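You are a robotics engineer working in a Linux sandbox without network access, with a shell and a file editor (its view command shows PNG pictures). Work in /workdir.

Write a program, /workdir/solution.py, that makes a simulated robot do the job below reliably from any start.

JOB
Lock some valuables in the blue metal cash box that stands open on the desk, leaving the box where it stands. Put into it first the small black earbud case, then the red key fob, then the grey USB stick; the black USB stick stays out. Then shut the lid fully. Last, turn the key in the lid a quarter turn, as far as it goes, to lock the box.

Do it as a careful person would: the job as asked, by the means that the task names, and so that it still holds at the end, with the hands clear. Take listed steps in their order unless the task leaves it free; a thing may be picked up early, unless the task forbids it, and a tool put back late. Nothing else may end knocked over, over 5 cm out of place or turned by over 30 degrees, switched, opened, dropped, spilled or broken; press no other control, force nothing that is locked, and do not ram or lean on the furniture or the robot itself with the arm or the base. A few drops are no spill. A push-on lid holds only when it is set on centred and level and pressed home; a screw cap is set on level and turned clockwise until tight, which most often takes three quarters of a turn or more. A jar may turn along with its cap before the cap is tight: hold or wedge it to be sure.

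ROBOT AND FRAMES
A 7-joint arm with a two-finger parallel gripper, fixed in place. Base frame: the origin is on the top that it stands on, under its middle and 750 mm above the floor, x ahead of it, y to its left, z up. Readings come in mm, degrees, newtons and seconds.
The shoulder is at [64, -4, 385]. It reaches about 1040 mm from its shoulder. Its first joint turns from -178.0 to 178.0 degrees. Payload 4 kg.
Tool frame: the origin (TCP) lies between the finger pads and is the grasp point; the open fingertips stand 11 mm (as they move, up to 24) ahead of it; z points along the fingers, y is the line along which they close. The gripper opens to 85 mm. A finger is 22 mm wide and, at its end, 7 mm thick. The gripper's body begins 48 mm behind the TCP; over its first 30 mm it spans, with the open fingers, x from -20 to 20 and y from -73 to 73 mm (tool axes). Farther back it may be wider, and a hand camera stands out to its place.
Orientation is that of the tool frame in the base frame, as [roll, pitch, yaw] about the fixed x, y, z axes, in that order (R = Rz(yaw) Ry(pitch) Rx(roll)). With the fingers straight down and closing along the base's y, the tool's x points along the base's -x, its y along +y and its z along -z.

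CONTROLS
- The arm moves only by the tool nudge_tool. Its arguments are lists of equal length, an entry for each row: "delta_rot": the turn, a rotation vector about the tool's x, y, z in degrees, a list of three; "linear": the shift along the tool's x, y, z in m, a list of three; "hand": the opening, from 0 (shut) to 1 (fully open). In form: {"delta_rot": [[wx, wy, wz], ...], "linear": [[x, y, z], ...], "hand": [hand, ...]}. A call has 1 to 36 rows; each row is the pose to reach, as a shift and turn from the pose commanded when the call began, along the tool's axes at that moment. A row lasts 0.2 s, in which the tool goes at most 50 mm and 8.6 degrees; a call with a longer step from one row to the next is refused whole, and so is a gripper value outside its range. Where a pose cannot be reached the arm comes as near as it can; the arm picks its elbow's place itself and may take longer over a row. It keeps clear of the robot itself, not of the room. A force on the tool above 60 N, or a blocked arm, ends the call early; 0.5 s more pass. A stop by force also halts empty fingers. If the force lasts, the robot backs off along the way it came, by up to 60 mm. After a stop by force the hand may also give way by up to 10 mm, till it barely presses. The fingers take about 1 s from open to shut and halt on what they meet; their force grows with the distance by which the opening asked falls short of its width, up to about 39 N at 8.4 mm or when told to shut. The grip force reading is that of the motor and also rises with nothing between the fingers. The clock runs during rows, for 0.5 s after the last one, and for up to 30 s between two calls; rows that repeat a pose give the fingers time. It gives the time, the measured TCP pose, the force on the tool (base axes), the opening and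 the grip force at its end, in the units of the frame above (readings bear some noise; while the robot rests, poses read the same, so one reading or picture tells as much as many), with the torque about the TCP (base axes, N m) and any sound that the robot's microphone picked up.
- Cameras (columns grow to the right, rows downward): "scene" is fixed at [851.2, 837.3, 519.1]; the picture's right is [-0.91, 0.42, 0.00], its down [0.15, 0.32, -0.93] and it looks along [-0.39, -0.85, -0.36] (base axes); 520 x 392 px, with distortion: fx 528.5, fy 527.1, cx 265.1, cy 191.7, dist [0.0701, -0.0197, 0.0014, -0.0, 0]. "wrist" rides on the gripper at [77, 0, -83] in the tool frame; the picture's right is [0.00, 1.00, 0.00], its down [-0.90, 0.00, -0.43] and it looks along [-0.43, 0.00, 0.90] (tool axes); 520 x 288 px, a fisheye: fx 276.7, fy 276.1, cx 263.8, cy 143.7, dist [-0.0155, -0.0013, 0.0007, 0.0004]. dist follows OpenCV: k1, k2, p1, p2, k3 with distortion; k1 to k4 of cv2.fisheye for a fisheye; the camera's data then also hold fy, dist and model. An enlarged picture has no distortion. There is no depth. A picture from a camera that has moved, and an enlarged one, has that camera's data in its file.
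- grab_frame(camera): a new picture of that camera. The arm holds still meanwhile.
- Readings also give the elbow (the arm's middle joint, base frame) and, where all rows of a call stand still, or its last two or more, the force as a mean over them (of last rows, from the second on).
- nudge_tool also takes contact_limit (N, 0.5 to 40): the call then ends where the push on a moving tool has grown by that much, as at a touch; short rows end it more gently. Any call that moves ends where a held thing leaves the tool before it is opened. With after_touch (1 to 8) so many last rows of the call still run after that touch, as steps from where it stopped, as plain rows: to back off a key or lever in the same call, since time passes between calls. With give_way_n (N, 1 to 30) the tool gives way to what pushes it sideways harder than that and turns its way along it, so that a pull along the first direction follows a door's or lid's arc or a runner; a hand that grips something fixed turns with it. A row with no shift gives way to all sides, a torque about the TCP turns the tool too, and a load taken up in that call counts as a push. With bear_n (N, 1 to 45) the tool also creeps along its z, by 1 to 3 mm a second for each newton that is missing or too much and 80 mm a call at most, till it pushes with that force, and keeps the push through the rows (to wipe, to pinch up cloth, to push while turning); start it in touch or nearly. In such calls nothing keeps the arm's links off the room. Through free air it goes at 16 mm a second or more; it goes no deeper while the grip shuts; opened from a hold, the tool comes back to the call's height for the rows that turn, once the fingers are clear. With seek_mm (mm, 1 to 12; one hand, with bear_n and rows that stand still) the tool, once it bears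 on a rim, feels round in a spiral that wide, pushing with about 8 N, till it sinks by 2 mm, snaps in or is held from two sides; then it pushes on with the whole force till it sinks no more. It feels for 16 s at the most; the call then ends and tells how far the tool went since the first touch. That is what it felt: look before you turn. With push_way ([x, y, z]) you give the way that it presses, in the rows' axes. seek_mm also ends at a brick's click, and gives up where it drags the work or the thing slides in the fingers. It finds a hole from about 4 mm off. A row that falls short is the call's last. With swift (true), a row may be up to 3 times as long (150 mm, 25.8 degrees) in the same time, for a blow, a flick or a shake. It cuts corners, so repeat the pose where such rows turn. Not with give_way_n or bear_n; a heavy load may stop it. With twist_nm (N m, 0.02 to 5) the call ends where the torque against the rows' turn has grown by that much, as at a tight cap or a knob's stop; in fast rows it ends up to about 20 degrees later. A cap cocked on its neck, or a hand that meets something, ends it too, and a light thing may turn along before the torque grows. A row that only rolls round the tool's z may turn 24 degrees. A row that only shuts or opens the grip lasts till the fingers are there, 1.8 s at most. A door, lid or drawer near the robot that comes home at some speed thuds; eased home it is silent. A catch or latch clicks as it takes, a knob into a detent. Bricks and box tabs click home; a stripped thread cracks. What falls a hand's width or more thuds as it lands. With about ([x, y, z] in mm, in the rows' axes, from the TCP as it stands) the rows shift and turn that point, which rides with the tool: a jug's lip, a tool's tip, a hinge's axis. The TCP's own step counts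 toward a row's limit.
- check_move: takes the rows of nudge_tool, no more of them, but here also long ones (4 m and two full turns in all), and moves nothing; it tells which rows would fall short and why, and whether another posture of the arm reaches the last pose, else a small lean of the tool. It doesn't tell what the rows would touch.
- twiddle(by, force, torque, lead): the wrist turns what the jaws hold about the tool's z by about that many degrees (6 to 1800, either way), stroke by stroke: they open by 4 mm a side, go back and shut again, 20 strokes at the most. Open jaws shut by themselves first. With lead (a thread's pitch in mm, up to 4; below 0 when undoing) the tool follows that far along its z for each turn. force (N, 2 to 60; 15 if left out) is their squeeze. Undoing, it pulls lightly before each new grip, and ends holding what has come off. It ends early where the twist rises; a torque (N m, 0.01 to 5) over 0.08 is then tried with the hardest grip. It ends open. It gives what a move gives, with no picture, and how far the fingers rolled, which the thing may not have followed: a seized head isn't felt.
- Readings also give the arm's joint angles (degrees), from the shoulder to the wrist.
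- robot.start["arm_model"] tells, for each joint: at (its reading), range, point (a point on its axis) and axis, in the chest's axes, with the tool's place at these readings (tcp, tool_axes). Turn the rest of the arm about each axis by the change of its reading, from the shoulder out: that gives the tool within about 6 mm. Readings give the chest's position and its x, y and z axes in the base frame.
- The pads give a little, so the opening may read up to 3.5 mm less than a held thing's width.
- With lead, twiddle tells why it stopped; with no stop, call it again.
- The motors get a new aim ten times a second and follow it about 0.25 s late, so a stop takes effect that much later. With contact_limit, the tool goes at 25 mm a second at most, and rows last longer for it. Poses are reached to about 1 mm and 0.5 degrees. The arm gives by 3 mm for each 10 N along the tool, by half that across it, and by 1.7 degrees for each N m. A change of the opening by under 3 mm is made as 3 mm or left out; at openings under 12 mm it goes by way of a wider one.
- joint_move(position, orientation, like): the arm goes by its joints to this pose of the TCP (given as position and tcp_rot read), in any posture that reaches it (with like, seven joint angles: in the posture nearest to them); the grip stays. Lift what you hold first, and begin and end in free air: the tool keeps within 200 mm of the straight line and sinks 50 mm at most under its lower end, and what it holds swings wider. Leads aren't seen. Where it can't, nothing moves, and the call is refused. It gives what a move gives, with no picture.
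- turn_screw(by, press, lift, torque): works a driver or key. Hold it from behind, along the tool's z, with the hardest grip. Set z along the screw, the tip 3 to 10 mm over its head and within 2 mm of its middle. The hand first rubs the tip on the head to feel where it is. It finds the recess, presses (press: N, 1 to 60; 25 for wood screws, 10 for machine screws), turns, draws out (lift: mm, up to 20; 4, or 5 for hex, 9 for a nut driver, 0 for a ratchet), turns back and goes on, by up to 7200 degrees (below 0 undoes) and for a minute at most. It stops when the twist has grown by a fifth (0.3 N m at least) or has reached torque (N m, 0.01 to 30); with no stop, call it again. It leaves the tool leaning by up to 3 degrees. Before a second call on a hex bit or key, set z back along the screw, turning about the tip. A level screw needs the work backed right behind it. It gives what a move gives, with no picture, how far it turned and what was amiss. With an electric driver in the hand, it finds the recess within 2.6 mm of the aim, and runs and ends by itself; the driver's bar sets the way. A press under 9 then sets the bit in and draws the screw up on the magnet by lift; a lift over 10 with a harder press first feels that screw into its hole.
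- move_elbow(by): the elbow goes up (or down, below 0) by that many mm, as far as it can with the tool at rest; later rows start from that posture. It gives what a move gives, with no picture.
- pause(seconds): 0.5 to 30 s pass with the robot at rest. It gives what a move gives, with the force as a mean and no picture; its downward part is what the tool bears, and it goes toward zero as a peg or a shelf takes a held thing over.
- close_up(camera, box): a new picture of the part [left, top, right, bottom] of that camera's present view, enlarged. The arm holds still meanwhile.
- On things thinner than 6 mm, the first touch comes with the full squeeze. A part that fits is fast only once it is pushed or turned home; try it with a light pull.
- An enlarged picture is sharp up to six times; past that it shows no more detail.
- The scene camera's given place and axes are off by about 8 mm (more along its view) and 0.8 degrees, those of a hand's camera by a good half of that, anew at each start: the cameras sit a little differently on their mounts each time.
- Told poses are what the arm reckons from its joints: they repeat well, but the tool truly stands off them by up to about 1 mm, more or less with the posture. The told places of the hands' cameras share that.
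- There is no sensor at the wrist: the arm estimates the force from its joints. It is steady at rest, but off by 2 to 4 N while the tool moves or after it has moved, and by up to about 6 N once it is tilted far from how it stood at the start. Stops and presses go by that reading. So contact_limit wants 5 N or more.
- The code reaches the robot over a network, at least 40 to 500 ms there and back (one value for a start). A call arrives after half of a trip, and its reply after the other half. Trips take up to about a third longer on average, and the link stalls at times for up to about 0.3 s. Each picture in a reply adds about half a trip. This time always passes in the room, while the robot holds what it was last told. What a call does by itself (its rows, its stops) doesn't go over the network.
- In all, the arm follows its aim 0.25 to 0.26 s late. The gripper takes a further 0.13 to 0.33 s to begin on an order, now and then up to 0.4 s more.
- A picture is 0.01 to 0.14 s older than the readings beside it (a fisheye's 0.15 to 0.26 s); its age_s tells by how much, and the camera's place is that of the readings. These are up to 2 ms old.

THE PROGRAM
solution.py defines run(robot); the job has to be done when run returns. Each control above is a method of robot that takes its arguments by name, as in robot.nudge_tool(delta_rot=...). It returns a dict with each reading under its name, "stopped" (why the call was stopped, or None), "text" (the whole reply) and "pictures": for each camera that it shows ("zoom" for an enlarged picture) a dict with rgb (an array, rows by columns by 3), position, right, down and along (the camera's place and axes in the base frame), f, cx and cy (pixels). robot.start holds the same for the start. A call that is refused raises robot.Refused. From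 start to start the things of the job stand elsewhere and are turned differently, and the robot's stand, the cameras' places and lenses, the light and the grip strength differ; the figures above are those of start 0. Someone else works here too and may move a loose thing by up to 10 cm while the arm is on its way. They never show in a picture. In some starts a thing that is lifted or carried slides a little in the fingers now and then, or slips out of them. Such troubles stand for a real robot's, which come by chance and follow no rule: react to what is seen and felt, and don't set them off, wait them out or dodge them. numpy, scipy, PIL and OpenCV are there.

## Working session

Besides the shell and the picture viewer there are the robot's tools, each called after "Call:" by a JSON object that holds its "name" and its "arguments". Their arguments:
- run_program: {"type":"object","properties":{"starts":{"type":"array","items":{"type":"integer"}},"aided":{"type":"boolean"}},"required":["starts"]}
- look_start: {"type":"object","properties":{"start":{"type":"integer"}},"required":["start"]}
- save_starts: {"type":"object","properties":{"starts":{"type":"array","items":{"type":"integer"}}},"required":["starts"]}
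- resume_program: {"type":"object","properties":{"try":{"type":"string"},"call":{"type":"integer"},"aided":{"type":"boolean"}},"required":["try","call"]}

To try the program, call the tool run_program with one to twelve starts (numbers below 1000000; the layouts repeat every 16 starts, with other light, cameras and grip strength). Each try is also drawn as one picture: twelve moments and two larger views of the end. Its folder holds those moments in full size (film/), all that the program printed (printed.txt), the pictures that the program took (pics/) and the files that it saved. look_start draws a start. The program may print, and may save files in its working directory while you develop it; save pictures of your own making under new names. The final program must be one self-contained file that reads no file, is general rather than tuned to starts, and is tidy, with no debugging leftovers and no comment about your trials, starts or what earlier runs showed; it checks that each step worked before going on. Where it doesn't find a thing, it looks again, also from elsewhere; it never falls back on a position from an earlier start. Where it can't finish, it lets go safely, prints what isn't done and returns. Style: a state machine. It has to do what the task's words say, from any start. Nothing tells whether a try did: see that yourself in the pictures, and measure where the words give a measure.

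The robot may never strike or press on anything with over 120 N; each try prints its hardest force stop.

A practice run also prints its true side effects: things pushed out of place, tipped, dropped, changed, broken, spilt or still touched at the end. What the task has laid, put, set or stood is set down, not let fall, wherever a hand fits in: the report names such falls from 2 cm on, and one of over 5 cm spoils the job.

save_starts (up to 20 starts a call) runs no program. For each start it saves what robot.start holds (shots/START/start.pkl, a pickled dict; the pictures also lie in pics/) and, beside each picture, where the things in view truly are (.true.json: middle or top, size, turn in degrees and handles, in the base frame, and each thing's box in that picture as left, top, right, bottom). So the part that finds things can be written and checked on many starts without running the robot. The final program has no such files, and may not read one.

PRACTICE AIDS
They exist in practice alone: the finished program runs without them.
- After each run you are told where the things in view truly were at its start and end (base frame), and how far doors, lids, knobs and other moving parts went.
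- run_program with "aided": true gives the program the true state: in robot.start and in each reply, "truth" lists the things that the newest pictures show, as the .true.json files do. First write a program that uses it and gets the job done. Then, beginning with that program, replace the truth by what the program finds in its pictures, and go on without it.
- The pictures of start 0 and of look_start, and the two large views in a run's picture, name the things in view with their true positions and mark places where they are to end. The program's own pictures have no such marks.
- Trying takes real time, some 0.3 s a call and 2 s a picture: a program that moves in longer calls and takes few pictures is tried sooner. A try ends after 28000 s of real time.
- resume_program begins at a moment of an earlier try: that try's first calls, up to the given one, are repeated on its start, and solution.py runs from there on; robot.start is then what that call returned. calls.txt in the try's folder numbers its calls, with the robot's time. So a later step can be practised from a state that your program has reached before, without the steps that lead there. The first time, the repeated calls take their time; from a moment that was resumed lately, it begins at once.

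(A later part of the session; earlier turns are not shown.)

```bash
cd /workdir && cat src/a_geometry.py src/c_vision.py
```

```text
"""Lock an earbud case, a key fob and a grey USB stick in the cash box.

Lengths are in mm and angles in degrees. A frame is a 4 x 4 matrix in the
robot's base frame, whose z = 0 is the desk top. The constants are the sizes of
the parts; where the parts stand is found in the pictures.
"""
import collections
import contextlib
import copy
import enum
import itertools
from typing import NamedTuple

import cv2
import numpy as np
from scipy import ndimage, sparse, spatial
from scipy.spatial.transform import Rotation


class Trouble(Exception):
    """A step did not work."""


class NoRoom(Trouble):
    """There is no pose, or no way to it, that keeps clear of the room."""


# ---------------------------------------------------------------- geometry

def frame(origin, axes):
    result = np.eye(4)
    result[:3, :3], result[:3, 3] = np.transpose(axes), origin
    return result


def shift(x=0.0, y=0.0, z=0.0):
    offset = np.stack(np.broadcast_arrays(x, y, z), -1)
    result = np.tile(np.eye(4), offset.shape[:-1] + (1, 1))
    result[..., :3, 3] = offset
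    return result


def spin(x=0.0, y=0.0, z=0.0):
    """The frame turned by a rotation vector."""
    vector = np.stack(np.broadcast_arrays(x, y, z), -1)
    result = np.tile(np.eye(4), vector.shape[:-1] + (1, 1))
    turn = Rotation.from_rotvec(np.radians(vector.reshape(-1, 3)))
    result[..., :3, :3] = turn.as_matrix().reshape(vector.shape[:-1] + (3, 3))
    return result


def standing(x, y, yaw):
    """The frame of something that stands on the desk."""
    return shift(x, y) @ spin(z=yaw)


def spot_of(where):
    """The x, y and yaw of a frame."""
    return np.array([*where[:2, 3], np.degrees(np.arctan2(where[1, 0], where[0, 0]))])


def placed(where, points):
    return np.asarray(points) @ np.swapaxes(where[..., :3, :3], -1, -2) + where[..., None, :3, 3]


def turn_vector(where):
    return Rotation.from_matrix(where[..., :3, :3]).as_rotvec(degrees=True)


def norms(vectors):
    return np.linalg.norm(vectors, axis=-1)


def wrapped(angle, period=360):
    return (angle + period / 2) % period - period / 2


def combinations(*choices):
    """One array for each list of choices; together they hold every combination."""
    return np.array(list(itertools.product(*choices)), float).T


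class Block(NamedTuple):
    """A cuboid. Its corners are rounded by `corner` in plan and by `edge` in height."""
    low: tuple
    high: tuple
    corner: float = 0.0
    edge: float = 0.0
    where: np.ndarray = np.eye(4)

    def at(self, where):
        return self._replace(where=where @ self.where)

    def grown(self, margin):
        return self._replace(low=np.subtract(self.low, margin), high=np.add(self.high, margin))

    def hull(self):
        """Points whose convex hull is the block."""
        quarter = np.linspace(0, np.pi / 2, 7) if self.corner else [0]
        *side, around, up = combinations((-1, 1), (-1, 1), (-1, 1), quarter, quarter[::3])
        side = np.transpose(side)
        reach = self.corner - self.edge * (1 - np.cos(up))
        inset = np.column_stack([self.corner - reach * np.cos(around),
                                 self.corner - reach * np.sin(around),
                                 self.edge * (1 - np.sin(up))])
        return placed(self.where, np.where(side > 0, self.high, self.low) - side * inset)

    def distance(self, points):
        """The distance of points from the block, below 0 inside it."""
        middle = placed(self.where, [np.add(self.high, self.low) / 2])[0]
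        local = self.where[:3, :3].T @ (points.reshape(-1, 3) - middle).T
        beyond = np.abs(local) - np.subtract(self.high, self.low)[:, None] / 2
        outside = np.sqrt((np.maximum(beyond, 0) ** 2).sum(0))
        return (outside + np.minimum(beyond.max(0), 0)).reshape(points.shape[:-1])

    def under(self, points):
        """Whether the block, which stands level, lies under or over each of the points."""
        return self.grown((0, 0, 5000)).distance(points) < 0


DOWN = spin(y=180)
RANDOM = np.random.default_rng(0)

# The cash box: x runs along the hinge, y towards it.
TRAY = Block((-100, -74.5, 0), (100, 74.5, 60), 10, 1)
TRAY_WALLS = (Block((-100, -75, 0), (100, -72, 60)), Block((-100, 72, 0), (100, 78, 62)),
              Block((-100, -75, 0), (-97, 75, 60)), Block((97, -75, 0), (100, 75, 60)))
TRAY_FLOOR = 5
HINGE = shift(0, 77, 61)
LID = Block((-100, -152, 0), (100, -2, 9), 3, 3)
LID_OPEN = 100
TAB = Block((-25, -172, 2.5), (25, -152, 8.5))
KEY_SEAT = shift(0, -122, 13) @ spin(z=90)

# The desk and the monitor: y points to the user.
DESK = Block((-600, -260, -30), (600, 260, 0))
WALLS = (Block((-2000, -500, 0), (2000, -270, 2000)), Block((610, -500, 0), (900, 2000, 2000)),
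         Block((-900, -500, 0), (-650, 2000, 2000)))
SCREEN = Block((-270, -9, 100), (270, 9, 422))
MONITOR = (SCREEN, Block((-210, -45, 120), (210, -9, 400)), Block((-35, -78, 0), (35, -9, 300)))
MONITOR_FOOT = Block((-118, -111, 0), (118, 59, 12))

# The robot's own plate, column and post, and the berth that the elbow has to give the post.
STAND = (Block((-85, -132, 0), (118, 217, 100)), Block((14, -46, 0), (106, 46, 435)),
         Block((-78, 144, 0), (-22, 200, 700)),
         Block((-72, -72, 700), (72, 72, 1500), where=standing(-50, 172, 20)))


def lid_frame(box, angle):
    return box @ HINGE @ spin(x=-np.asarray(angle))


# ------------------------------------------------------------------ vision

RED, BLUE, LIGHT = np.array([(1, -1, 0), (-1, 0, 1), (0.3, 0.4, 0.3)], np.float32)
DARK, YELLOW = -LIGHT, -BLUE


def camera_frame(picture):
    return frame(picture['position'], [picture[axis] for axis in ('right', 'down', 'along')])


class Camera:
    """A camera, with the shift and turn by which it sits off its told place."""

    def __init__(self, name, doubt):
        self.name, self.doubt, self.error = name, np.repeat(doubt, 3), np.zeros(6)


class View:
    """An undistorted picture. What the hand hides is nan."""

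    def __init__(self, camera, picture, hand):
        self.camera, self.told, self.focus = camera, camera_frame(picture), picture['f']
        self.middle = np.array([picture['cx'], picture['cy']])
        self.rgb = cv2.GaussianBlur(np.asarray(picture['rgb'], np.float32), (0, 0), 0.8)
        self.rgb[self.covered(hand) > 0] = np.nan

    def pose(self):
        return self.told @ shift(*self.camera.error[:3]) @ spin(*self.camera.error[3:])

    def local(self, points):
        return placed(np.linalg.inv(self.pose()), points)

    def pixels(self, local):
        scale = self.focus / np.maximum(local[..., 2:], 1)
        return (local[..., :2] * scale + self.middle).astype(np.float32)

    def covered(self, clouds):
        """An image that is 1 on the convex hull of each cloud of points."""
        mask = np.zeros(self.rgb.shape[:2], np.float32)
        for cloud in map(self.local, clouds):
            ahead, behind = cloud[cloud[:, 2] > 20], cloud[cloud[:, 2] <= 20, None]
            if len(ahead):
                cuts = ahead + (behind - ahead) * (ahead[:, 2:] - 20) / (ahead - behind)[..., 2:]
                corners = self.pixels(np.vstack([ahead, *cuts]))
                cv2.fillConvexPoly(mask, cv2.convexHull(corners.round().astype(np.int32)), 1)
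        return mask

    def without(self, blocks):
        """The same view, less what the blocks hide."""
        view = copy.copy(self)
        view.rgb = self.rgb.copy()
        view.rgb[self.covered([block.hull() for block in blocks]) > 0] = np.nan
        return view

    def read(self, image, points):
        """An image's values at rows of points; nan where they are out of sight."""
        return cv2.remap(image, self.pixels(self.local(points)), None, cv2.INTER_LINEAR,
                         borderValue=(np.nan,) * 3)

    def shows(self, places):
        """Whether a small thing would be in full sight at each of the places."""
        corners = combinations((-22, 0, 22), (-22, 0, 22), [10]).T
        return np.isfinite(self.read(self.rgb, places[:, None] + corners)).all((1, 2))

    def silhouette(self, block, count):
        """Points round the block's outline, and the outward directions there."""
        eye = self.pose()[:3, 3]
        rays = block.hull() - eye
        cone = spatial.ConvexHull(np.vstack([rays, np.zeros(3)]))
        faces = (cone.simplices == len(rays)).any(1) | (len(rays) not in cone.vertices)
        first, second = rays[np.sort(cone.simplices[faces])[:, :2].T]
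        lengths = norms(np.cross(first, second)) / norms(first + second)
        ends, marks = np.cumsum(lengths), (np.arange(count) + 0.5) * lengths.sum() / count
        edge = np.searchsorted(ends, marks)
        part = (ends[edge] - marks) / lengths[edge]
        points = eye + first[edge] + part[:, None] * (second - first)[edge]
        return points, cone.equations[faces, :3][edge]

    def edges(self, colour, block, others, reach):
        """Points on the block's outline and their outward directions; how far outside each
        the colour falls off most steeply, and how much that is to be trusted."""
        points, outward = self.silhouette(block, 60)
        rays = points - self.pose()[:3, 3]
        along, grain = np.cross(outward, rays) / norms(rays)[:, None], norms(rays) / self.focus
        offsets = np.outer(reach + 3 * grain, np.linspace(-1, 1, 41))
        lines, image = points[:, None] + offsets[..., None] * outward[:, None], self.rgb @ colour
        profiles = sum(self.read(image, lines + side * along[:, None]) for side in (-1.5, 0, 1.5))
        hidden = self.read(self.covered([other.hull() for other in others]), lines[:, 23:32])
        steps = (profiles[:, :-6] - profiles[:, 6:]) * np.hanning(55)[10:-10]
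        steps[np.isnan(profiles).any(1) | hidden.any(1)] = 0
        strengths = np.maximum(steps.max(1), 0)
        peaks = np.maximum(steps - 0.7 * strengths[:, None], 0) + 1e-9
        weights = np.minimum(strengths / (np.percentile(strengths, 90) / 2 + 6), 1) ** 2
        return (points, outward, np.average(offsets[:, 3:-3], 1, peaks),
                weights / np.hypot(1, 2 * grain))


def fit(views, shape, colour, guess, doubt, reaches, cameras=()):
    """The values for which the outlines of the blocks shape(values) lie on a colour's edges.

    The errors of the given cameras are found along with them. Also gives the
    share of the outlines that the views support.
    """
    count = len(guess)
    prior = np.hstack([guess, np.zeros(6 * len(cameras))])
    doubts = np.hstack([doubt, *(camera.doubt for camera in cameras)])
    unknowns = np.hstack([guess, *(camera.error for camera in cameras)]).astype(float)

    def sightings(values):
        """Sets the cameras' errors, and gives each block's frame in each view's frame."""
        for camera, error in zip(cameras, values[count:].reshape(-1, 6)):
            camera.error = error
        frames = np.array([block.where for block in shape(values[:count])])
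        return np.vstack([np.linalg.inv(view.pose()) @ frames for view in views])

    for reach in reaches:
        blocks, before = shape(unknowns[:count]), sightings(unknowns)
        found = [view.edges(colour, block, blocks[:k] + blocks[k + 1:], reach)
                 for view in views for k, block in enumerate(blocks)]
        points, outward, offsets, weights = map(np.array, zip(*found))
        poses = np.repeat([view.pose() for view in views], len(blocks), 0)
        points = placed(np.linalg.inv(poses @ before), points)
        outward = outward @ poses[:, :3, :3]
        effect = np.array([(placed(sightings(unknowns + step) - before, points) * outward).sum(2)
                           for step in 0.01 * np.eye(len(prior))]).reshape(len(prior), -1) / 0.01
        change = np.zeros(len(prior))
        for scale in np.geomspace(reach, reach / 5, 8):
            trust = weights.ravel() / (1 + ((change @ effect - offsets.ravel()) / scale) ** 2) ** 2
            change = np.linalg.solve(effect * trust @ effect.T + np.diag(doubts ** -2.0),
                                     effect * trust @ offsets.ravel()
                                     + (prior - unknowns) / doubts ** 2)
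        unknowns = unknowns + change
    sightings(unknowns)
    return unknowns[:count], trust.mean()


def search(score, centre, span, blurs):
    """The spot (x, y, yaw) within `span` of the centre with the best score, and that score."""
    spots = centre + RANDOM.uniform(-1, 1, (30000, 3)) * span
    for blur in blurs:
        scores = score(standing(*spots.T), blur)
        best = spots[np.argsort(-scores)[:300]]
        spots = np.repeat(best, 20, 0)
        spots[1:] += RANDOM.normal(size=spots[1:].shape) * blur * (0.5, 0.5, 0.12)
        spots = np.clip(spots, np.subtract(centre, span), np.add(centre, span))
    return best[0], scores.max()


def rim(block, axes, margin, count=7):
    """Points round the block's rectangle along two axes, `margin` outside it."""
    along = np.linspace(-0.85, 0.85, count)
    unit = np.hstack([combinations(along, (-1, 1)), combinations((-1, 1), along)]).T
    half = np.subtract(block.high, block.low)[axes] / 2
    points = np.tile(np.add(block.high, block.low) / 2, (len(unit), 1))
    points[:, axes] += unit * half + margin * np.trunc(unit)
    return points


def dark_rectangle(views, block, axes):
    """A score for a flat block that is darker than what lies round it."""
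    images = [np.log(view.rgb @ LIGHT + 4) for view in views]

    def score(frames, blur):
        inner, outer = (placed(frames, rim(block, axes, side * blur)) for side in (-1, 1))
        steps = [view.read(image, outer) - view.read(image, inner)
                 for view, image in zip(views, images)]
        return np.nan_to_num(np.clip(steps, -0.8, 0.8)).mean((0, 2))
    return score


def blue_box(views, angle):
    """A score for the box with its lid at an angle: blue on its faces, and not round it."""
    images = [np.clip(2 * (view.rgb @ BLUE) / (view.rgb @ LIGHT + 10), 0, 1) for view in views]
    lid = lid_frame(np.eye(4), angle)

    def score(frames, blur):
        faces = np.vstack([rim(TRAY, [0, 1], -blur, 3) + (0, 0, height) for height in (-20, 25)]
                          + [placed(lid, rim(LID, [0, 1], -blur, 5))])
        around = np.vstack([rim(TRAY, [0, 1], 2 * blur, 4) + (0, 0, -30),
                            placed(lid, rim(LID, [0, 1], 2 * blur, 4))])
        return sum(weight * np.nan_to_num(view.read(image, placed(frames, points))).mean(1)
                   for view, image in zip(views, images)
                   for weight, points in ((1, faces), (-0.7, around))) / len(views)
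    return score


def box_shape(values):
    box = standing(*values[:3])
    return [TRAY.at(box), LID.at(lid_frame(box, values[3]))]


def find_clutter(views, desk):
    """Blocks round tall things: places through which no view shows the dark desk."""
    x, y = np.meshgrid(np.arange(-576, 577, 12), np.arange(-240, 241, 12))
    layers = [placed(desk, np.dstack([x, y, np.full_like(x, z)])) for z in (5, 40, 75, 110)]
    darkest = np.full((len(layers), *x.shape), np.nan)
    for view in views:
        levels = np.array([view.read(view.rgb, layer) @ LIGHT for layer in layers])
        if np.isfinite(levels[0]).sum() > 200:
            darkest = np.fmin(darkest, levels / np.nanmedian(levels[0]))
    tall = ndimage.binary_opening((darkest[0] > 1.45) & ~(darkest < 1.45).any(0), np.ones((3, 3)))
    return [Block((x[part].min() - 12, y[part].min() - 12, 0),
                  (x[part].max() + 12, y[part].max() + 12, 260), where=desk)
            for part in ndimage.find_objects(ndimage.label(tall)[0])]


def edge_field(level):
    """For each pixel the doubled direction of its edge, of length 1 where that is distinct."""
    slope = sum(unit * ndimage.gaussian_filter(level, 0.8, order, truncate=3)
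                for unit, order in ((1, (0, 1)), (1j, (1, 0))))
    noise = np.median(np.r_[np.abs(slope[np.isfinite(slope)]), 0]) ** 2
    tensor, energy = (ndimage.gaussian_filter(np.nan_to_num(part), 1)
                      for part in (slope ** 2, np.abs(slope) ** 2))
    field = tensor / (ndimage.maximum_filter(energy, 3) + 4 * noise + 1e-5)
    return np.dstack([field.real, field.imag]).astype(np.float32)


class Stencil:
    """A thing as a view shows it on a level grid: its edges, its parts and the ground round it."""

    def __init__(self, view, thing, where, step, margin):
        self.thing, eye = thing, view.pose()[:3, 3]
        self.edges, areas = np.zeros((2 * margin + 1, 2 * margin + 1, 2), np.float32), []
        middle = where[:3, 3] + (0, 0, thing.size[2] / 2)
        for part in thing.parts:
            points, outward = view.silhouette(part.at(where), int(2 * sum(thing.size) / step))
            points = eye + (points - eye) * (middle - eye)[2] / (points - eye)[:, 2:]
            cells = np.clip((points - middle)[:, :2] / step, -margin, margin) + margin
            cells = cells.round().astype(np.int32)
            double = 2 * np.arctan2(outward[:, 1], outward[:, 0])
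            self.edges[cells[:, 1], cells[:, 0]] = np.column_stack([np.cos(double), np.sin(double)])
            blank = np.zeros(self.edges.shape[:2], np.uint8)
            areas.append(cv2.fillConvexPoly(blank, cv2.convexHull(cells), 1))
        whole = np.max(areas, 0)
        around = cv2.dilate(whole, np.ones((int(6 / step) * 2 + 1,) * 2)) - whole
        self.areas, self.outline = np.array([*areas, around]) > 0, np.nonzero(self.edges.any(2))
        self.sides = np.array_split(np.argsort(np.arctan2(*np.subtract(self.outline, margin))), 12)

    def likeness(self, colours, field):
        """From 0 to 1: high where the colours are right and every side of the outline shows."""
        seen = np.isfinite(colours[..., 0])
        if min(seen[area].mean() for area in self.areas) < 0.5:
            return 0
        tone = self.thing.tone(*(np.median(colours[area & seen], 0) for area in self.areas))
        support = np.where(ndimage.minimum_filter(seen, 5), (field * self.edges).sum(2), 0.2)
        sides = [max(support[self.outline][side].mean(), 0) for side in self.sides]
        return np.mean(np.sqrt(sides)) ** 2 * np.clip(0.5 + tone / 0.2, 0, 1)


def locate(view, thing, centre, half, step, ground):
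    """The frame over the ground, near the centre, that is most like the thing, and how much so."""
    count, margin = int(half / step), int((thing.size[0] / 2 + 12) / step)
    offsets, inner = np.arange(-count - margin, count + margin + 1) * step, np.s_[margin:-margin]
    points = centre + np.dstack(np.broadcast_arrays(offsets, offsets[:, None], thing.size[2] / 2))
    colours = np.log(view.read(view.rgb, points) + 4)
    spots = points[inner, inner] - (0, 0, thing.size[2] / 2)
    allowed = ground.under(spots) & np.isfinite(colours[inner, inner, 0])
    field, best, most = edge_field(colours @ LIGHT), None, 0
    for yaw in range(0, thing.period, 6) if allowed.any() else ():
        stencil = Stencil(view, thing, shift(*centre) @ spin(z=yaw), step, margin)
        scores = cv2.matchTemplate(field, stencil.edges, cv2.TM_CCORR)
        scores *= allowed / len(stencil.outline[0])
        peaks = (scores == cv2.dilate(scores, np.ones((9, 9)))) & (scores > max(0.75 * most, 0.25))
        for row, column in np.argwhere(peaks):
            patch = np.s_[row:row + 2 * margin + 1, column:column + 2 * margin + 1]
            likeness = stencil.likeness(colours[patch], field[patch])
            if likeness > most:
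                best, most = shift(*spots[row, column]) @ spin(z=yaw), likeness
    return best, most
```

```bash
cd /workdir && cat src/d_room.py
```

```text
# ---------------------------------------------------------------- the room

class Thing:
    """A small thing, with its long side along x. It looks the same when turned by `period`.

    `tone` takes the log colours of its parts and of the ground round them, and is
    above 0 where they are as they should be.
    """

    def __init__(self, name, size, parts, tone, period=180, oval=False):
        self.name, self.size, self.parts = name, size, parts
        self.tone, self.period, self.oval = tone, period, oval

    def block(self, where):
        length, width, height = self.size
        return Block((-length / 2, -width / 2, 0), (length / 2, width / 2, height), where=where)

    def balls(self, where):
        """Balls (x, y, z, radius) that fill it."""
        radius = self.size[2] / 2
        units = combinations((-1, 0, 1), (-1, 1), [0]).T
        centres = units * (np.divide(self.size, 2) - radius) + (0, 0, radius)
        return np.column_stack([placed(where, centres), np.full(len(centres), radius)])

    def span(self, across):
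        """Its width between fingers that are turned by `across` from the narrowest way."""
        angle = np.radians(across)
        return np.hypot(self.size[1] * np.cos(angle), self.size[0] * np.sin(angle))


def case_tone(shell, around):
    return min((shell - around) @ DARK + 0.25, 0.33 - (shell - around) @ RED)


def fob_tone(shell, around):
    return (shell - around) @ RED - 0.27


def grey_tone(shell, plug, around):
    """The shell is lighter than the ground, and only a little darker than the plug."""
    return min((shell - around) @ LIGHT - 0.25, 0.33 - abs((plug - shell) @ LIGHT - 0.36))


def stowed_tone(shell, plug, around):
    """In the tray there is no other stick to tell it from, and shade may darken its shell."""
    return min((shell - around) @ LIGHT - 0.1, (plug - shell) @ LIGHT)


def black_tone(shell, plug, around):
    return min((plug - around) @ LIGHT - 0.4, (plug - shell) @ LIGHT - 0.7)


def brass_tone(bow, around):
    return (bow - around) @ YELLOW


STICK = (Block((-28, -9, 0), (12, 9, 8), 1.5, 1.5), Block((12, -6, 2), (28, 6, 6)))
OVAL = Block((-24, -24, 0), (24, 24, 25), 24, 10, np.diag([62 / 48, 1, 1, 1]))
CASE = Thing('the earbud case', (62, 48, 25), [OVAL], case_tone, oval=True)
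FOB = Thing('the key fob', (50, 28, 12), [Block((-25, -14, 0), (25, 14, 12), 4, 4)], fob_tone)
GREY_STICK = Thing('the grey USB stick', (56, 18, 8), STICK, grey_tone, 360)
STOWED_STICK = Thing('the grey USB stick', (56, 18, 8), STICK, stowed_tone, 360)
BLACK_STICK = Thing('the black USB stick', (56, 18, 8), STICK, black_tone, 360)
KEY = Thing('the key', (24, 3, 24), [Block((-12, -1.5, 0), (12, 1.5, 24))], brass_tone)


class Room:
    """Where things were last seen."""

    def __init__(self):
        self.box = self.monitor = self.desk = None
        self.lid, self.clutter, self.things = LID_OPEN, [], {}

    def box_parts(self):
        lid = lid_frame(self.box, self.lid)
        return ([wall.at(self.box) for wall in TRAY_WALLS]
                + [LID.at(lid), TAB.at(lid), KEY.block(lid @ KEY_SEAT)])

    def furniture(self):
        """What stands up from the desk, but for the box."""
        return ([*STAND] + [part.at(self.monitor) for part in MONITOR]
                + [wall.at(self.desk) for wall in WALLS])

    def fixtures(self):
        return self.furniture() + [MONITOR_FOOT.at(self.monitor)] + self.clutter

    def blocks(self, but=()):
        return (self.fixtures() + self.box_parts()
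                + [thing.block(where) for thing, where in self.things.items() if thing not in but])

    def in_box(self, place):
        return TRAY.at(self.box).under(place)

    def ground(self, places):
        """The points under the places on which a thing would lie."""
        heights = np.where(MONITOR_FOOT.at(self.monitor).under(places), MONITOR_FOOT.high[2],
                           TRAY_FLOOR * self.in_box(places))
        return places * (1, 1, 0) + np.multiply.outer(heights, (0, 0, 1))

    def desk_places(self):
        """Places all over the desk that have room for a thing."""
        places = placed(self.desk, combinations(range(-570, 571, 60), range(-225, 226, 50), [0]).T)
        gaps = np.min([block.distance(places) for block in self.furniture() + self.box_parts()], 0)
        return self.ground(places[gaps > 35])

    def exposure(self, places):
        """How far places lie out in the strip from which a falling thing may leave the desk."""
        forward = placed(np.linalg.inv(self.desk), places)[:, 1]
        return np.maximum(forward - DESK.high[1] + 150, 0) * ~self.in_box(places)


class Eyes:
    """Takes pictures, and notes in the room what they show."""
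    SURE = 0.38
    BOX_BLURS = (25, 16, 10, 7, 5)
    BOX_REACHES = (40, 28, 20, 14, 10, 6, 4, 2.5, 2.5)

    def __init__(self, robot, arm, room):
        self.robot, self.arm, self.room, self.lenses = robot, arm, room, robot.start['pictures']
        self.scene, self.wrist = Camera('scene', (8, 0.8)), Camera('wrist', (4, 0.5))
        self.mount = np.linalg.inv(arm.pose) @ camera_frame(self.lenses['wrist'])
        self.overviews, self.box_views, self.desk_views = [], [], []

    def look(self, camera, point=None, radius=None):
        """A view of all that lies within `radius` of a point, or the camera's whole view."""
        lens = self.lenses[camera.name]
        size = np.array(lens['rgb'].shape[1::-1])
        middle, half = size / 2, size / 2
        if point is not None:
            pose = self.arm.pose @ self.mount if camera is self.wrist else camera_frame(lens)
            ray = placed(np.linalg.inv(pose), [point])[0]
            aside = norms(ray[:2]) + 1e-6
            angle = np.arctan2(aside, ray[2])
            spread = angle if camera is self.wrist else np.tan(min(angle, 1.4))
            half = np.clip(lens['f'] * np.arctan(radius / norms(ray)), 20, size / 2)
            middle = (lens['cx'], lens['cy']) + lens['f'] * spread * ray[:2] / aside
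            margin = np.minimum(half, (half[0], 80))
            middle = np.clip(middle, margin, size - margin)
            half = np.min([half, middle, size - middle], 0)
        box = [int(edge) for edge in np.r_[middle - half, middle + half]]
        picture = self.robot.close_up(camera=camera.name, box=box)['pictures']['zoom']
        return View(camera, picture, self.arm.outline())

    def spot_box(self, views):
        """Where the views show the box, roughly; None if they don't."""
        score = blue_box(views, self.room.lid)
        spot, likeness = search(score, (300, 0, 0), (700, 700, 200), self.BOX_BLURS)
        return spot if likeness > 0.1 else None

    def measure_box(self, spot):
        """Fits the box and the cameras' errors to the views so far. True if they agree."""
        values, support = fit(self.overviews + self.box_views, box_shape, BLUE,
                              [*spot, self.room.lid], (50, 50, 20, 0.3), self.BOX_REACHES,
                              (self.scene, self.wrist))
        self.room.box = standing(*values[:3])
        return support > 0.04

    def see_furniture(self):
        """Finds the monitor, which faces the box, and the desk under it. True if it does."""
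        room, views = self.room, self.overviews
        spot, likeness = search(dark_rectangle(views, SCREEN, [0, 2]), spot_of(room.box),
                                (600, 600, 110), (45, 28, 16, 10, 6, 4))
        spot[2] += 180 * ((room.box - standing(*spot))[:3, 3] @ standing(*spot)[:3, 1] < 0)
        facing = [view for view in views
                  if (np.linalg.inv(standing(*spot)) @ view.pose())[1, 3] > 60]
        room.monitor = standing(*fit(facing or views, lambda values: [SCREEN.at(standing(*values))],
                                     DARK, spot, (10, 10, 3), (15, 8, 5, 4))[0])
        hiding = [*STAND, *room.box_parts(), *(part.at(room.monitor) for part in MONITOR)]
        views = [view.without(hiding) for view in views]
        top = DESK._replace(low=(*DESK.low[:2], 0))
        spot, score = search(dark_rectangle(views, top, [0, 1]), spot_of(room.monitor),
                             (400, 200, 25), (50, 30, 18, 12, 8))
        views = [view.without([WALLS[0].grown(30).at(standing(*spot))]) for view in views]
        room.desk = standing(*fit(views, lambda values: [DESK.at(standing(*values))],
                                  DARK, spot, (30, 30, 3), (30, 15, 8))[0])
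        return likeness > 0.1 and score > 0.04

    def see_box(self, lids):
        """Looks where the box stands now, and near which of these angles its lid is."""
        room = self.room
        middle = room.box[:3, 3] + (0, 0, 60)
        views = [self.look(camera, middle, 240) for camera in (self.wrist, self.scene)]
        spot, fits = spot_of(room.box), []
        for lid in lids:
            moved = search(blue_box(views, lid), spot, (130, 130, 45), self.BOX_BLURS)[0]
            for guess, doubt, reach, favour in ((spot, 4, 4, 1.2), (moved, 30, 1, 1)):
                values, support = fit(views, box_shape, BLUE, [*guess, lid],
                                      (doubt, doubt, doubt / 2, 2), self.BOX_REACHES[reach:])
                fits.append((support * favour, *values))
        support, *spot, lid = max(fits)
        if support < 0.03:
            raise Trouble('the box is not to be seen')
        room.box, room.lid = standing(*spot), lid

    def guess_things(self, things):
        """Notes where the overviews seem to show the things."""
        room, top = self.room, DESK.at(self.room.desk)
        self.desk_views += [view.without(room.furniture() + room.box_parts())
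                            for view in self.overviews if view.camera is self.wrist]
        for thing in things:
            where, likeness = max((locate(view, thing, room.desk[:3, 3], 620, 2.5, top)
                                   for view in self.desk_views), key=lambda result: result[1])
            if likeness > 0.3:
                room.things[thing] = where

    def see_things(self, things, place, half):
        """Looks for things within `half` of a place. Gives the view, and the things it shows."""
        room, shown = self.room, []
        view = self.look(self.wrist, place, 1.3 * half).without(room.furniture() + room.box_parts())
        for thing in things:
            looks = [(thing, DESK.at(room.desk))]
            if thing is GREY_STICK:
                looks.append((STOWED_STICK, TRAY.at(room.box)))
            where, likeness = max((locate(view, look, place, half, max(half / 135, 1), ground)
                                   for look, ground in looks), key=lambda result: result[1])
            if likeness > self.SURE:
                where[:3, 3] = room.ground(where[:3, 3])
                room.things[thing] = where
                shown.append(thing)
            elif thing in room.things and view.shows(room.things[thing][None, :3, 3]).all():
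                if np.abs(room.things[thing][:3, 3] - place).max() < half - 10:
                    del room.things[thing]
        return view, shown

    def see_clutter(self, view):
        room = self.room
        self.desk_views.append(view)
        room.clutter = find_clutter([view.without([TRAY.at(room.box)]) for view in self.desk_views],
                                    room.desk)

    def see_key(self):
        """By how much the key is turned from where it is open; None if it is not to be seen."""
        seat = lid_frame(self.room.box, 0) @ KEY_SEAT
        view = self.look(self.wrist, seat[:3, 3] + (0, 0, 12), 45)
        where, likeness = locate(view, KEY, seat[:3, 3], 5, 0.5, TRAY.at(self.room.box))
        if likeness > 0.3:
            return wrapped(spot_of(np.linalg.inv(seat) @ where)[2] - 45, 180) + 45
        return None
```

```bash
cd /workdir && cat src/e_job.py
```

```text
# ----------------------------------------------------------------- the job

class State(enum.Enum):
    SURVEY = enum.auto()
    CALIBRATE = enum.auto()
    FIND = enum.auto()
    APPROACH = enum.auto()
    GRASP = enum.auto()
    CARRY = enum.auto()
    SET_DOWN = enum.auto()
    CHECK_THING = enum.auto()
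    CLOSE_LID = enum.auto()
    CHECK_LID = enum.auto()
    TURN_KEY = enum.auto()
    CHECK_KEY = enum.auto()
    GIVE_UP = enum.auto()
    END = enum.auto()


class Grip(NamedTuple):
    """A way to take a thing."""
    cost: float
    span: float
    pose: np.ndarray
    hover_posture: np.ndarray


class Job:
    """The state machine. Each state is a method that returns the next state."""
    TRIES = 12    # visits to one state, for one thing; one that ends in trouble counts as four
    LOOKS = 36    # views in one search
    HIGH = 480    # a height above all that stands on the desk
    HOVER = 75    # how far before a thing the hand stops to look
    PLAY = 14     # how much wider than a thing the fingers open

    def __init__(self, robot):
        self.robot, self.arm, self.room = robot, Arm(robot), Room()
        self.eyes = Eyes(robot, self.arm, self.room)
        self.planner = Planner(self.arm.chain, self.room)
        self.waiting = [CASE, FOB, GREY_STICK]
        self.target = None    # the tool's pose for taking a thing or for laying it down
        self.held = None      # the held thing's frame, in the tool frame
        self.left_at = None   # where the hand last had to do with the next thing
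        self.key_turn = None  # how far the key was last seen to be turned

    def run(self):
        """Runs the states. One that ends in trouble is begun anew while it has tries left."""
        state, tries = State.SURVEY, collections.Counter()
        while state is not State.END:
            step = state, len(self.waiting)
            if tries[step] >= self.TRIES:
                print(f'Stopped at {state.name}: it failed again and again.')
                state = State.END if state is State.GIVE_UP else State.GIVE_UP
                continue
            try:
                state = getattr(self, state.name.lower())()
                tries[step] += 1
            except (Trouble, self.robot.Refused, np.linalg.LinAlgError) as trouble:
                print(f'Trouble at {state.name}: {trouble}.')
                tries[step] += 4

    # ---- moves that the states share

    def go(self, posture):
        """Goes to a posture, clear of the room. It ends early where the load is lost."""
        arm = self.arm
        for _ in range(5):
            if arm.swing(self.planner.route(arm.posture, posture, arm.width, arm.load)):
                return
            if arm.stopped:
                arm.line(shift(z=30) @ arm.aim, contact_limit=10)
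            if self.held is not None and not self.holding():
                return
        raise Trouble('the arm does not get there')

    def holding(self):
        """Whether the thing is still between the fingers; if not, it is noted as lost here."""
        self.arm.grip(0)
        if self.arm.width < 4:
            self.let_go()
        return self.held is not None

    def let_go(self):
        self.held, self.arm.load, self.left_at = None, NO_LOAD, self.arm.pose[:3, 3]

    def face(self, point, distance, anew=False):
        """Brings the wrist camera to see a point past the fingers; `anew` from the other side."""
        arm, gaze = self.arm, self.eyes.mount @ spin(x=12)
        yaws = spot_of(arm.pose @ DOWN)[2] + np.arange(120 * anew, 360 - 119 * anew, 20)
        yaw, tilt, lean = combinations(yaws, range(-32, 45, 15), range(-36, 37, 18))
        poses = (shift(*point) @ spin(z=yaw) @ DOWN @ spin(lean, tilt)
                 @ shift(*-placed(gaze, [(0, 0, distance)])[0]))
        sight = placed(gaze, [(0, 0, depth) for depth in range(100, distance - 40, 20)])
        self.go(self.planner.choose(poses[:, None], np.hypot(tilt - 13, lean) / 8, arm.posture,
                                    FULL_OPENING, np.column_stack([sight, np.zeros(len(sight))]),
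                                    [self.room.blocks(but=self.room.things)], least=15)[1])
        if arm.opening < FULL_OPENING:
            arm.grip(FULL_OPENING)

    def leaning(self, place, lean):
        """The turn by which a hand over this place leans away from the robot."""
        out = place[:2] - self.arm.chain.points[0, :2]
        return spin(-out[1] / norms(out) * lean, out[0] / norms(out) * lean)

    def hover_over(self, spots, penalties):
        """Brings the load over the best of the spots, and sets the target for laying it there."""
        arm = self.arm
        index, lean = combinations(range(len(spots)), (0, 8, 16))
        slots, penalties = spots[index.astype(int)], penalties[index.astype(int)] + lean / 2
        slots[:, :3, :3] = self.leaning(spots[0, :3, 3], lean)[:, :3, :3] @ slots[:, :3, :3]
        moves = shift(z=np.array([80, 55, 30, 0])) @ (slots @ np.linalg.inv(self.held))[:, None]
        way = np.linalg.inv(arm.pose) @ moves[:, 0]
        penalties += norms(way[:, :3, 3]) / 50 + norms(turn_vector(way)) / 25
        best, posture, _ = self.planner.choose(moves, penalties, arm.posture, arm.width + 10,
                                               arm.load, ample=16)
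        self.target = moves[best, -1]
        self.go(posture)

    def lay_down(self):
        """Lowers the load till it bears, and lets go. False if it met something high up."""
        arm, hover = self.arm, self.arm.aim
        if not arm.line(shift(z=10) @ self.target, 5, contact_limit=10) and not self.holding():
            arm.line(hover, 12)
            return True
        for _ in range(3):
            height = arm.pose[2, 3]
            arm.line(shift(z=-9) @ self.target, 1.5, contact_limit=7)
            if arm.pose[2, 3] < self.target[2, 3] + 6 or arm.pose[2, 3] > height - 2:
                break
        if arm.pose[2, 3] < self.target[2, 3] + 30:
            self.let_go()
            arm.grip(arm.width + 10)
        arm.line(hover, 12)
        return self.held is None

    def loose(self):
        return [*self.waiting, BLACK_STICK]

    def stowed(self):
        return [thing for thing in self.room.things if thing not in self.loose()]

    def next_thing(self):
        self.waiting, self.left_at = self.waiting[1:], None
        return State.FIND if self.waiting else State.CLOSE_LID

    # ---- the states

    def survey(self):
        """Looks at the desk from high up, and finds the box, the monitor and the desk itself."""
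        arm, eyes, chain = self.arm, self.eyes, self.arm.chain
        arm.line(shift(z=max(self.HIGH - arm.pose[2, 3], 1)) @ arm.aim, contact_limit=15)
        eyes.overviews += [eyes.look(eyes.scene), eyes.look(eyes.wrist)]
        spot, axis = eyes.spot_box(eyes.overviews[-2:]), chain.points[0, :2]
        way = (400, 0) if spot is None else spot[:2] - axis
        ahead = standing(*axis, np.degrees(np.arctan2(way[1], way[0])))
        if arm.posture[1] < -15:  # the shoulder is bent back
            arm.swing([arm.posture, chain.upright(arm.posture)])
        rolls = arm.posture[6] - np.copysign((0, 100, 220), arm.posture[6])
        for radius, roll in zip((300, 430, 360), np.clip(rolls, -170, 170)):
            pose = (ahead @ shift(radius, 0, self.HIGH) @ spin(z=roll - 180) @ DOWN)[None]
            if not arm.swing([arm.posture, chain.reach(pose, 0)[0]]):
                return State.SURVEY
            eyes.overviews.append(eyes.look(eyes.wrist))
            eyes.box_views.append(eyes.look(eyes.wrist, (*(axis + way), 60), 220))
        eyes.overviews.append(eyes.look(eyes.scene))
        spot = eyes.spot_box([view for view in eyes.overviews + eyes.box_views
                              if view.camera is eyes.wrist])
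        if spot is not None and eyes.measure_box(spot) and eyes.see_furniture():
            return State.CALIBRATE
        return State.SURVEY

    def calibrate(self):
        """Sees the box from near, from two sides, to learn how the cameras truly sit."""
        eyes, middle = self.eyes, self.room.box[:3, 3] + (0, 0, 40)
        eyes.box_views.append(eyes.look(eyes.scene, middle + (0, 0, 60), 200))
        for anew in (False, True):
            self.face(middle, 280, anew)
            eyes.box_views.append(eyes.look(eyes.wrist, middle, 190))
        if not (eyes.measure_box(spot_of(self.room.box)) and eyes.see_furniture()):
            return State.SURVEY
        eyes.guess_things(self.waiting)
        return State.FIND

    def find(self):
        """Looks for the next thing where it was last, then wherever it is most likely to be."""
        thing, eyes, room = self.waiting[0], self.eyes, self.room
        place = self.arm.pose[:3, 3] if self.left_at is None else self.left_at
        place = room.ground(room.things[thing][:3, 3] if thing in room.things else place)
        places = room.desk_places()
        hopes = 1 / (350 + norms(places - place)) ** 2
        closeness = np.exp(-(norms(places[:, None] - places) / 130) ** 2)
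        for look in range(self.LOOKS):
            with contextlib.suppress(NoRoom):
                self.face(place, (400, 400, 320)[look % 3])
                view, shown = eyes.see_things(self.loose(), place, 200)
                eyes.see_clutter(view)
                if thing in shown:
                    inside = room.in_box(room.things[thing][:3, 3])
                    return State.CHECK_THING if inside else State.APPROACH
                hopes[view.shows(places) & (np.abs(places - place).max(1) < 175)] /= 20
            hopes[norms(places - place) < 90] /= 10
            place = places[(np.sqrt(hopes) * (closeness @ hopes)).argmax()]
            if look > self.LOOKS / 3 and self.left_at is not None and room.in_box(self.left_at):
                print(f'Not seen in the box, where {thing.name} was let go, nor anywhere else.')
                return self.next_thing()
        print(f'Stopped at FIND: {thing.name} is not to be seen.')
        return State.GIVE_UP

    def grips(self, thing):
        """For each way across the thing, the best grip that has room."""
        where, height = self.room.things[thing], thing.size[2]
        flip, tilt, lean = combinations((0, 180), range(-45, 46, 5), (-7, -3.5, 0, 3.5, 7))
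        penalties = (np.abs(tilt) / 6 + np.abs(lean) / 2) * (25 / height) ** 0.5
        for across in (0, -30, 30, -60, 60, 90) if thing.oval else (0, 90):
            span = thing.span(across)
            poses = where @ spin(z=flip + across) @ pinch(height, tilt, lean, span)
            moves = poses[:, None] @ shift(z=-self.HOVER * np.array([1, 0.5, 0.2, 0]))
            with contextlib.suppress(NoRoom):
                best, posture, cost = self.planner.choose(
                    moves, penalties, self.arm.posture, span + self.PLAY,
                    blocks=[self.room.blocks(but=[thing])] * 4)
                cost += abs(across) / (12 if thing.oval else 1)
                yield Grip(cost, span, poses[best], posture)

    def approach(self):
        """Goes to just before the thing, and makes sure that it still lies as it did.

        If it doesn't show from there, its place is trusted only once FIND has given it twice.
        """
        thing, arm, room = self.waiting[0], self.arm, self.room
        where = room.things[thing]
        grip = min(self.grips(thing), key=lambda option: option.cost, default=None)
        if grip is None:
            self.face(where[:3, 3], 400, anew=True)
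            return State.FIND
        if arm.opening > grip.span + self.PLAY + 3:
            arm.grip(grip.span + self.PLAY)
        self.go(grip.hover_posture)
        if arm.opening < grip.span + self.PLAY - 3:
            arm.grip(grip.span + self.PLAY)
        found_twice = self.left_at is not None and norms(self.left_at - where[:3, 3]) < 8
        self.left_at = where[:3, 3]
        _, shown = self.eyes.see_things(self.loose(), where[:3, 3], 110)
        if thing not in shown and not found_twice:
            return State.FIND
        moved = spot_of(room.things.get(thing, where)) - spot_of(where)
        most_shift, most_turn = (8, 20) if thing.oval else (4, 7)
        if norms(moved[:2]) > most_shift or abs(wrapped(moved[2], 180)) > most_turn:
            return State.APPROACH
        room.things[thing], self.target = shift(*moved[:2] / 2) @ np.array([where, grip.pose])
        return State.GRASP

    def grasp(self):
        """Takes the thing and lifts it; the opening tells whether it is held."""
        thing, arm, hover = self.waiting[0], self.arm, self.arm.aim
        if arm.line(self.target, 5, contact_limit=10):
            self.held = np.linalg.inv(arm.pose) @ self.room.things[thing]
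            if self.holding():
                arm.load = thing.balls(self.held)
                arm.line(hover, 10)
                if self.holding():
                    del self.room.things[thing]
                    return State.CARRY
        arm.line(hover, 10)
        return State.FIND

    def carry(self):
        """Brings the thing over a free spot in the box, and makes sure of the box from there.

        Spots at the ends leave room for the next thing; with none free, it goes on top of another.
        """
        box = self.room.box
        x, y, yaw = combinations(range(-63, 64, 7), range(-42, 43, 7), range(0, 360, 45))
        spots = [box @ shift(x, y, TRAY_FLOOR) @ spin(z=yaw)]
        penalties = [RANDOM.uniform(size=len(x)) - np.abs(x) * (len(self.waiting) - 1) / 8]
        for other in self.stowed():
            yaw = np.arange(0, 360, 15)
            spots.append(self.room.things[other] @ shift(z=other.size[2] + 5) @ spin(z=yaw))
            penalties.append(np.full(len(yaw), 15 + other.size[2]))
        self.hover_over(np.vstack(spots), np.hstack(penalties))
        if self.held is None:
            return State.FIND
        self.eyes.see_box([LID_OPEN])
        return State.SET_DOWN if norms((self.room.box - box)[:2, 3]) < 3 else State.CARRY

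    def set_down(self):
        return State.CHECK_THING if self.lay_down() else State.CARRY

    def check_thing(self):
        """Looks into the box, from a second side if need be, for the thing that was put there."""
        thing, eyes, room = self.waiting[0], self.eyes, self.room
        for anew in (False, True):
            self.face(room.box[:3, 3] + (0, 0, 20), 300, anew)
            eyes.see_box([LID_OPEN])
            _, shown = eyes.see_things([thing, *self.stowed()], room.ground(room.box[:3, 3]), 125)
            if thing in shown:
                return self.next_thing() if room.in_box(room.things[thing][:3, 3]) else State.FIND
        return State.FIND

    def close_lid(self):
        """Pinches the ends of the lid's tab, so that it can pivot, and eases the lid home."""
        arm, room = self.arm, self.room
        width = TAB.high[0] - TAB.low[0]

        def arc(angles, flip, first, last, lean):
            tab = placed(lid_frame(room.box, angles), [(0, -158, 5.5)])[:, 0]
            return (shift(*tab.T) @ spin(z=spot_of(room.box)[2])
                    @ spin(x=last + (first - last) * angles / LID_OPEN) @ spin(y=lean)
                    @ shift(y=-8) @ spin(z=90 + flip) @ DOWN @ shift(z=2 - fingertip(width)))

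        options = combinations((0, 180), range(-30, 41, 10), range(0, 31, 10), range(-15, 16, 5)).T
        moves = np.array([arc(np.linspace(room.lid, 0, 7), *option) for option in options])
        moves = np.hstack([moves[:, :1] @ shift(z=-45), moves, moves[:, -1:] @ shift(z=-60)])
        best, posture, _ = self.planner.choose(
            moves, np.abs(options[:, 1:] - (0, 15, 0)) @ (0.1, 0.1, 0.4), arm.posture,
            width + self.PLAY, blocks=[room.fixtures()] * moves.shape[1], least=12)
        arm.grip(width + self.PLAY)
        self.go(posture)
        if arm.line(moves[best, 1], 5, contact_limit=10):
            arm.grip(width - 2)
            angles = np.r_[np.arange(room.lid, 6, -3), np.linspace(min(room.lid, 5.5), -1.2, 16)]
            if arm.follow(arc(np.r_[angles, -1.2, -1.2], *options[best])):
                arm.line(arc(np.array([0.5]), *options[best])[0])
                room.lid = 0
            arm.grip(width + self.PLAY)
        arm.line(arm.aim @ shift(z=-60), 12)
        return State.CHECK_LID

    def check_lid(self):
        eyes, room = self.eyes, self.room
        self.face(room.box[:3, 3] + (0, 0, 70), 260)
        eyes.see_box([0, 8, 20, LID_OPEN])
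        if abs(room.lid) > 2.5:
            return State.CLOSE_LID
        room.lid = 0
        return State.CHECK_KEY

    def turn_key(self):
        """Takes the key by its flat faces and turns it anticlockwise to its stop."""
        arm, room, thickness = self.arm, self.room, KEY.size[1]
        seat = lid_frame(room.box, 0) @ KEY_SEAT

        def twist(turns, flip, lean):
            return (shift(*seat[:3, 3] + (0, 0, 3)) @ self.leaning(seat[:3, 3], lean)
                    @ spin(z=spot_of(seat)[2] + flip + turns) @ DOWN
                    @ shift(z=-fingertip(thickness)))

        first, stop = self.key_turn * (self.key_turn > 8), 94.5
        options = combinations((0, 180), range(0, 13, 3)).T
        moves = np.array([twist(np.linspace(first, stop, 5), *option) for option in options])
        moves = np.hstack([moves[:, :1] @ shift(z=-50), moves])
        best, posture, _ = self.planner.choose(
            moves, options[:, 1], arm.posture, 25,
            blocks=[room.fixtures() + [LID.at(lid_frame(room.box, 0))]] * moves.shape[1])
        arm.grip(25)
        self.go(posture)
        if arm.line(moves[best, 1], 5, contact_limit=10):
            arm.grip(0)
            if 1 < arm.width < thickness + 4:
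                turns = first + (stop - first) * np.sin(np.linspace(0, np.pi / 2, 28)) ** 2
                if arm.follow(twist(np.r_[first, turns, stop, stop], *options[best]) @ shift(z=3)):
                    arm.follow(twist(np.full(2, stop - 2), *options[best]))
            arm.grip(25)
        arm.line(arm.aim @ shift(z=-70), 12)
        return State.CHECK_LID

    def check_key(self):
        """Looks at the key from above, with the hand well clear of the box."""
        for anew in (False, True):
            self.face((lid_frame(self.room.box, 0) @ KEY_SEAT)[:3, 3], 240, anew)
            self.key_turn = self.eyes.see_key()
            if self.key_turn is not None:
                if self.key_turn < 82:
                    return State.TURN_KEY
                print('The lid is shut and the key is turned.')
                return State.END
        raise Trouble('the key is not to be seen')

    def give_up(self):
        """Says what is left, lays down what the hand holds, and draws back."""
        arm, room = self.arm, self.room
        left = [f'put in {thing.name}' for thing in self.waiting]
        print('Not done:', ', '.join(left + ['shut the lid'] * bool(room.lid) + ['turn the key']))
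        if self.held is not None:
            places = room.desk_places()
            places = places[(room.exposure(places) < 80) & ~room.in_box(places)]
            index, yaw = combinations(range(len(places)), range(0, 360, 45))
            self.hover_over(shift(*places[index.astype(int)].T) @ spin(z=yaw), np.zeros(len(yaw)))
            if self.held is not None and not self.lay_down():
                raise Trouble('there is no place to lay it down')
        arm.grip(arm.width + 10)
        arm.line(shift(z=40) @ arm.aim, contact_limit=10)
        return State.END


def run(robot):
    Job(robot).run()
```

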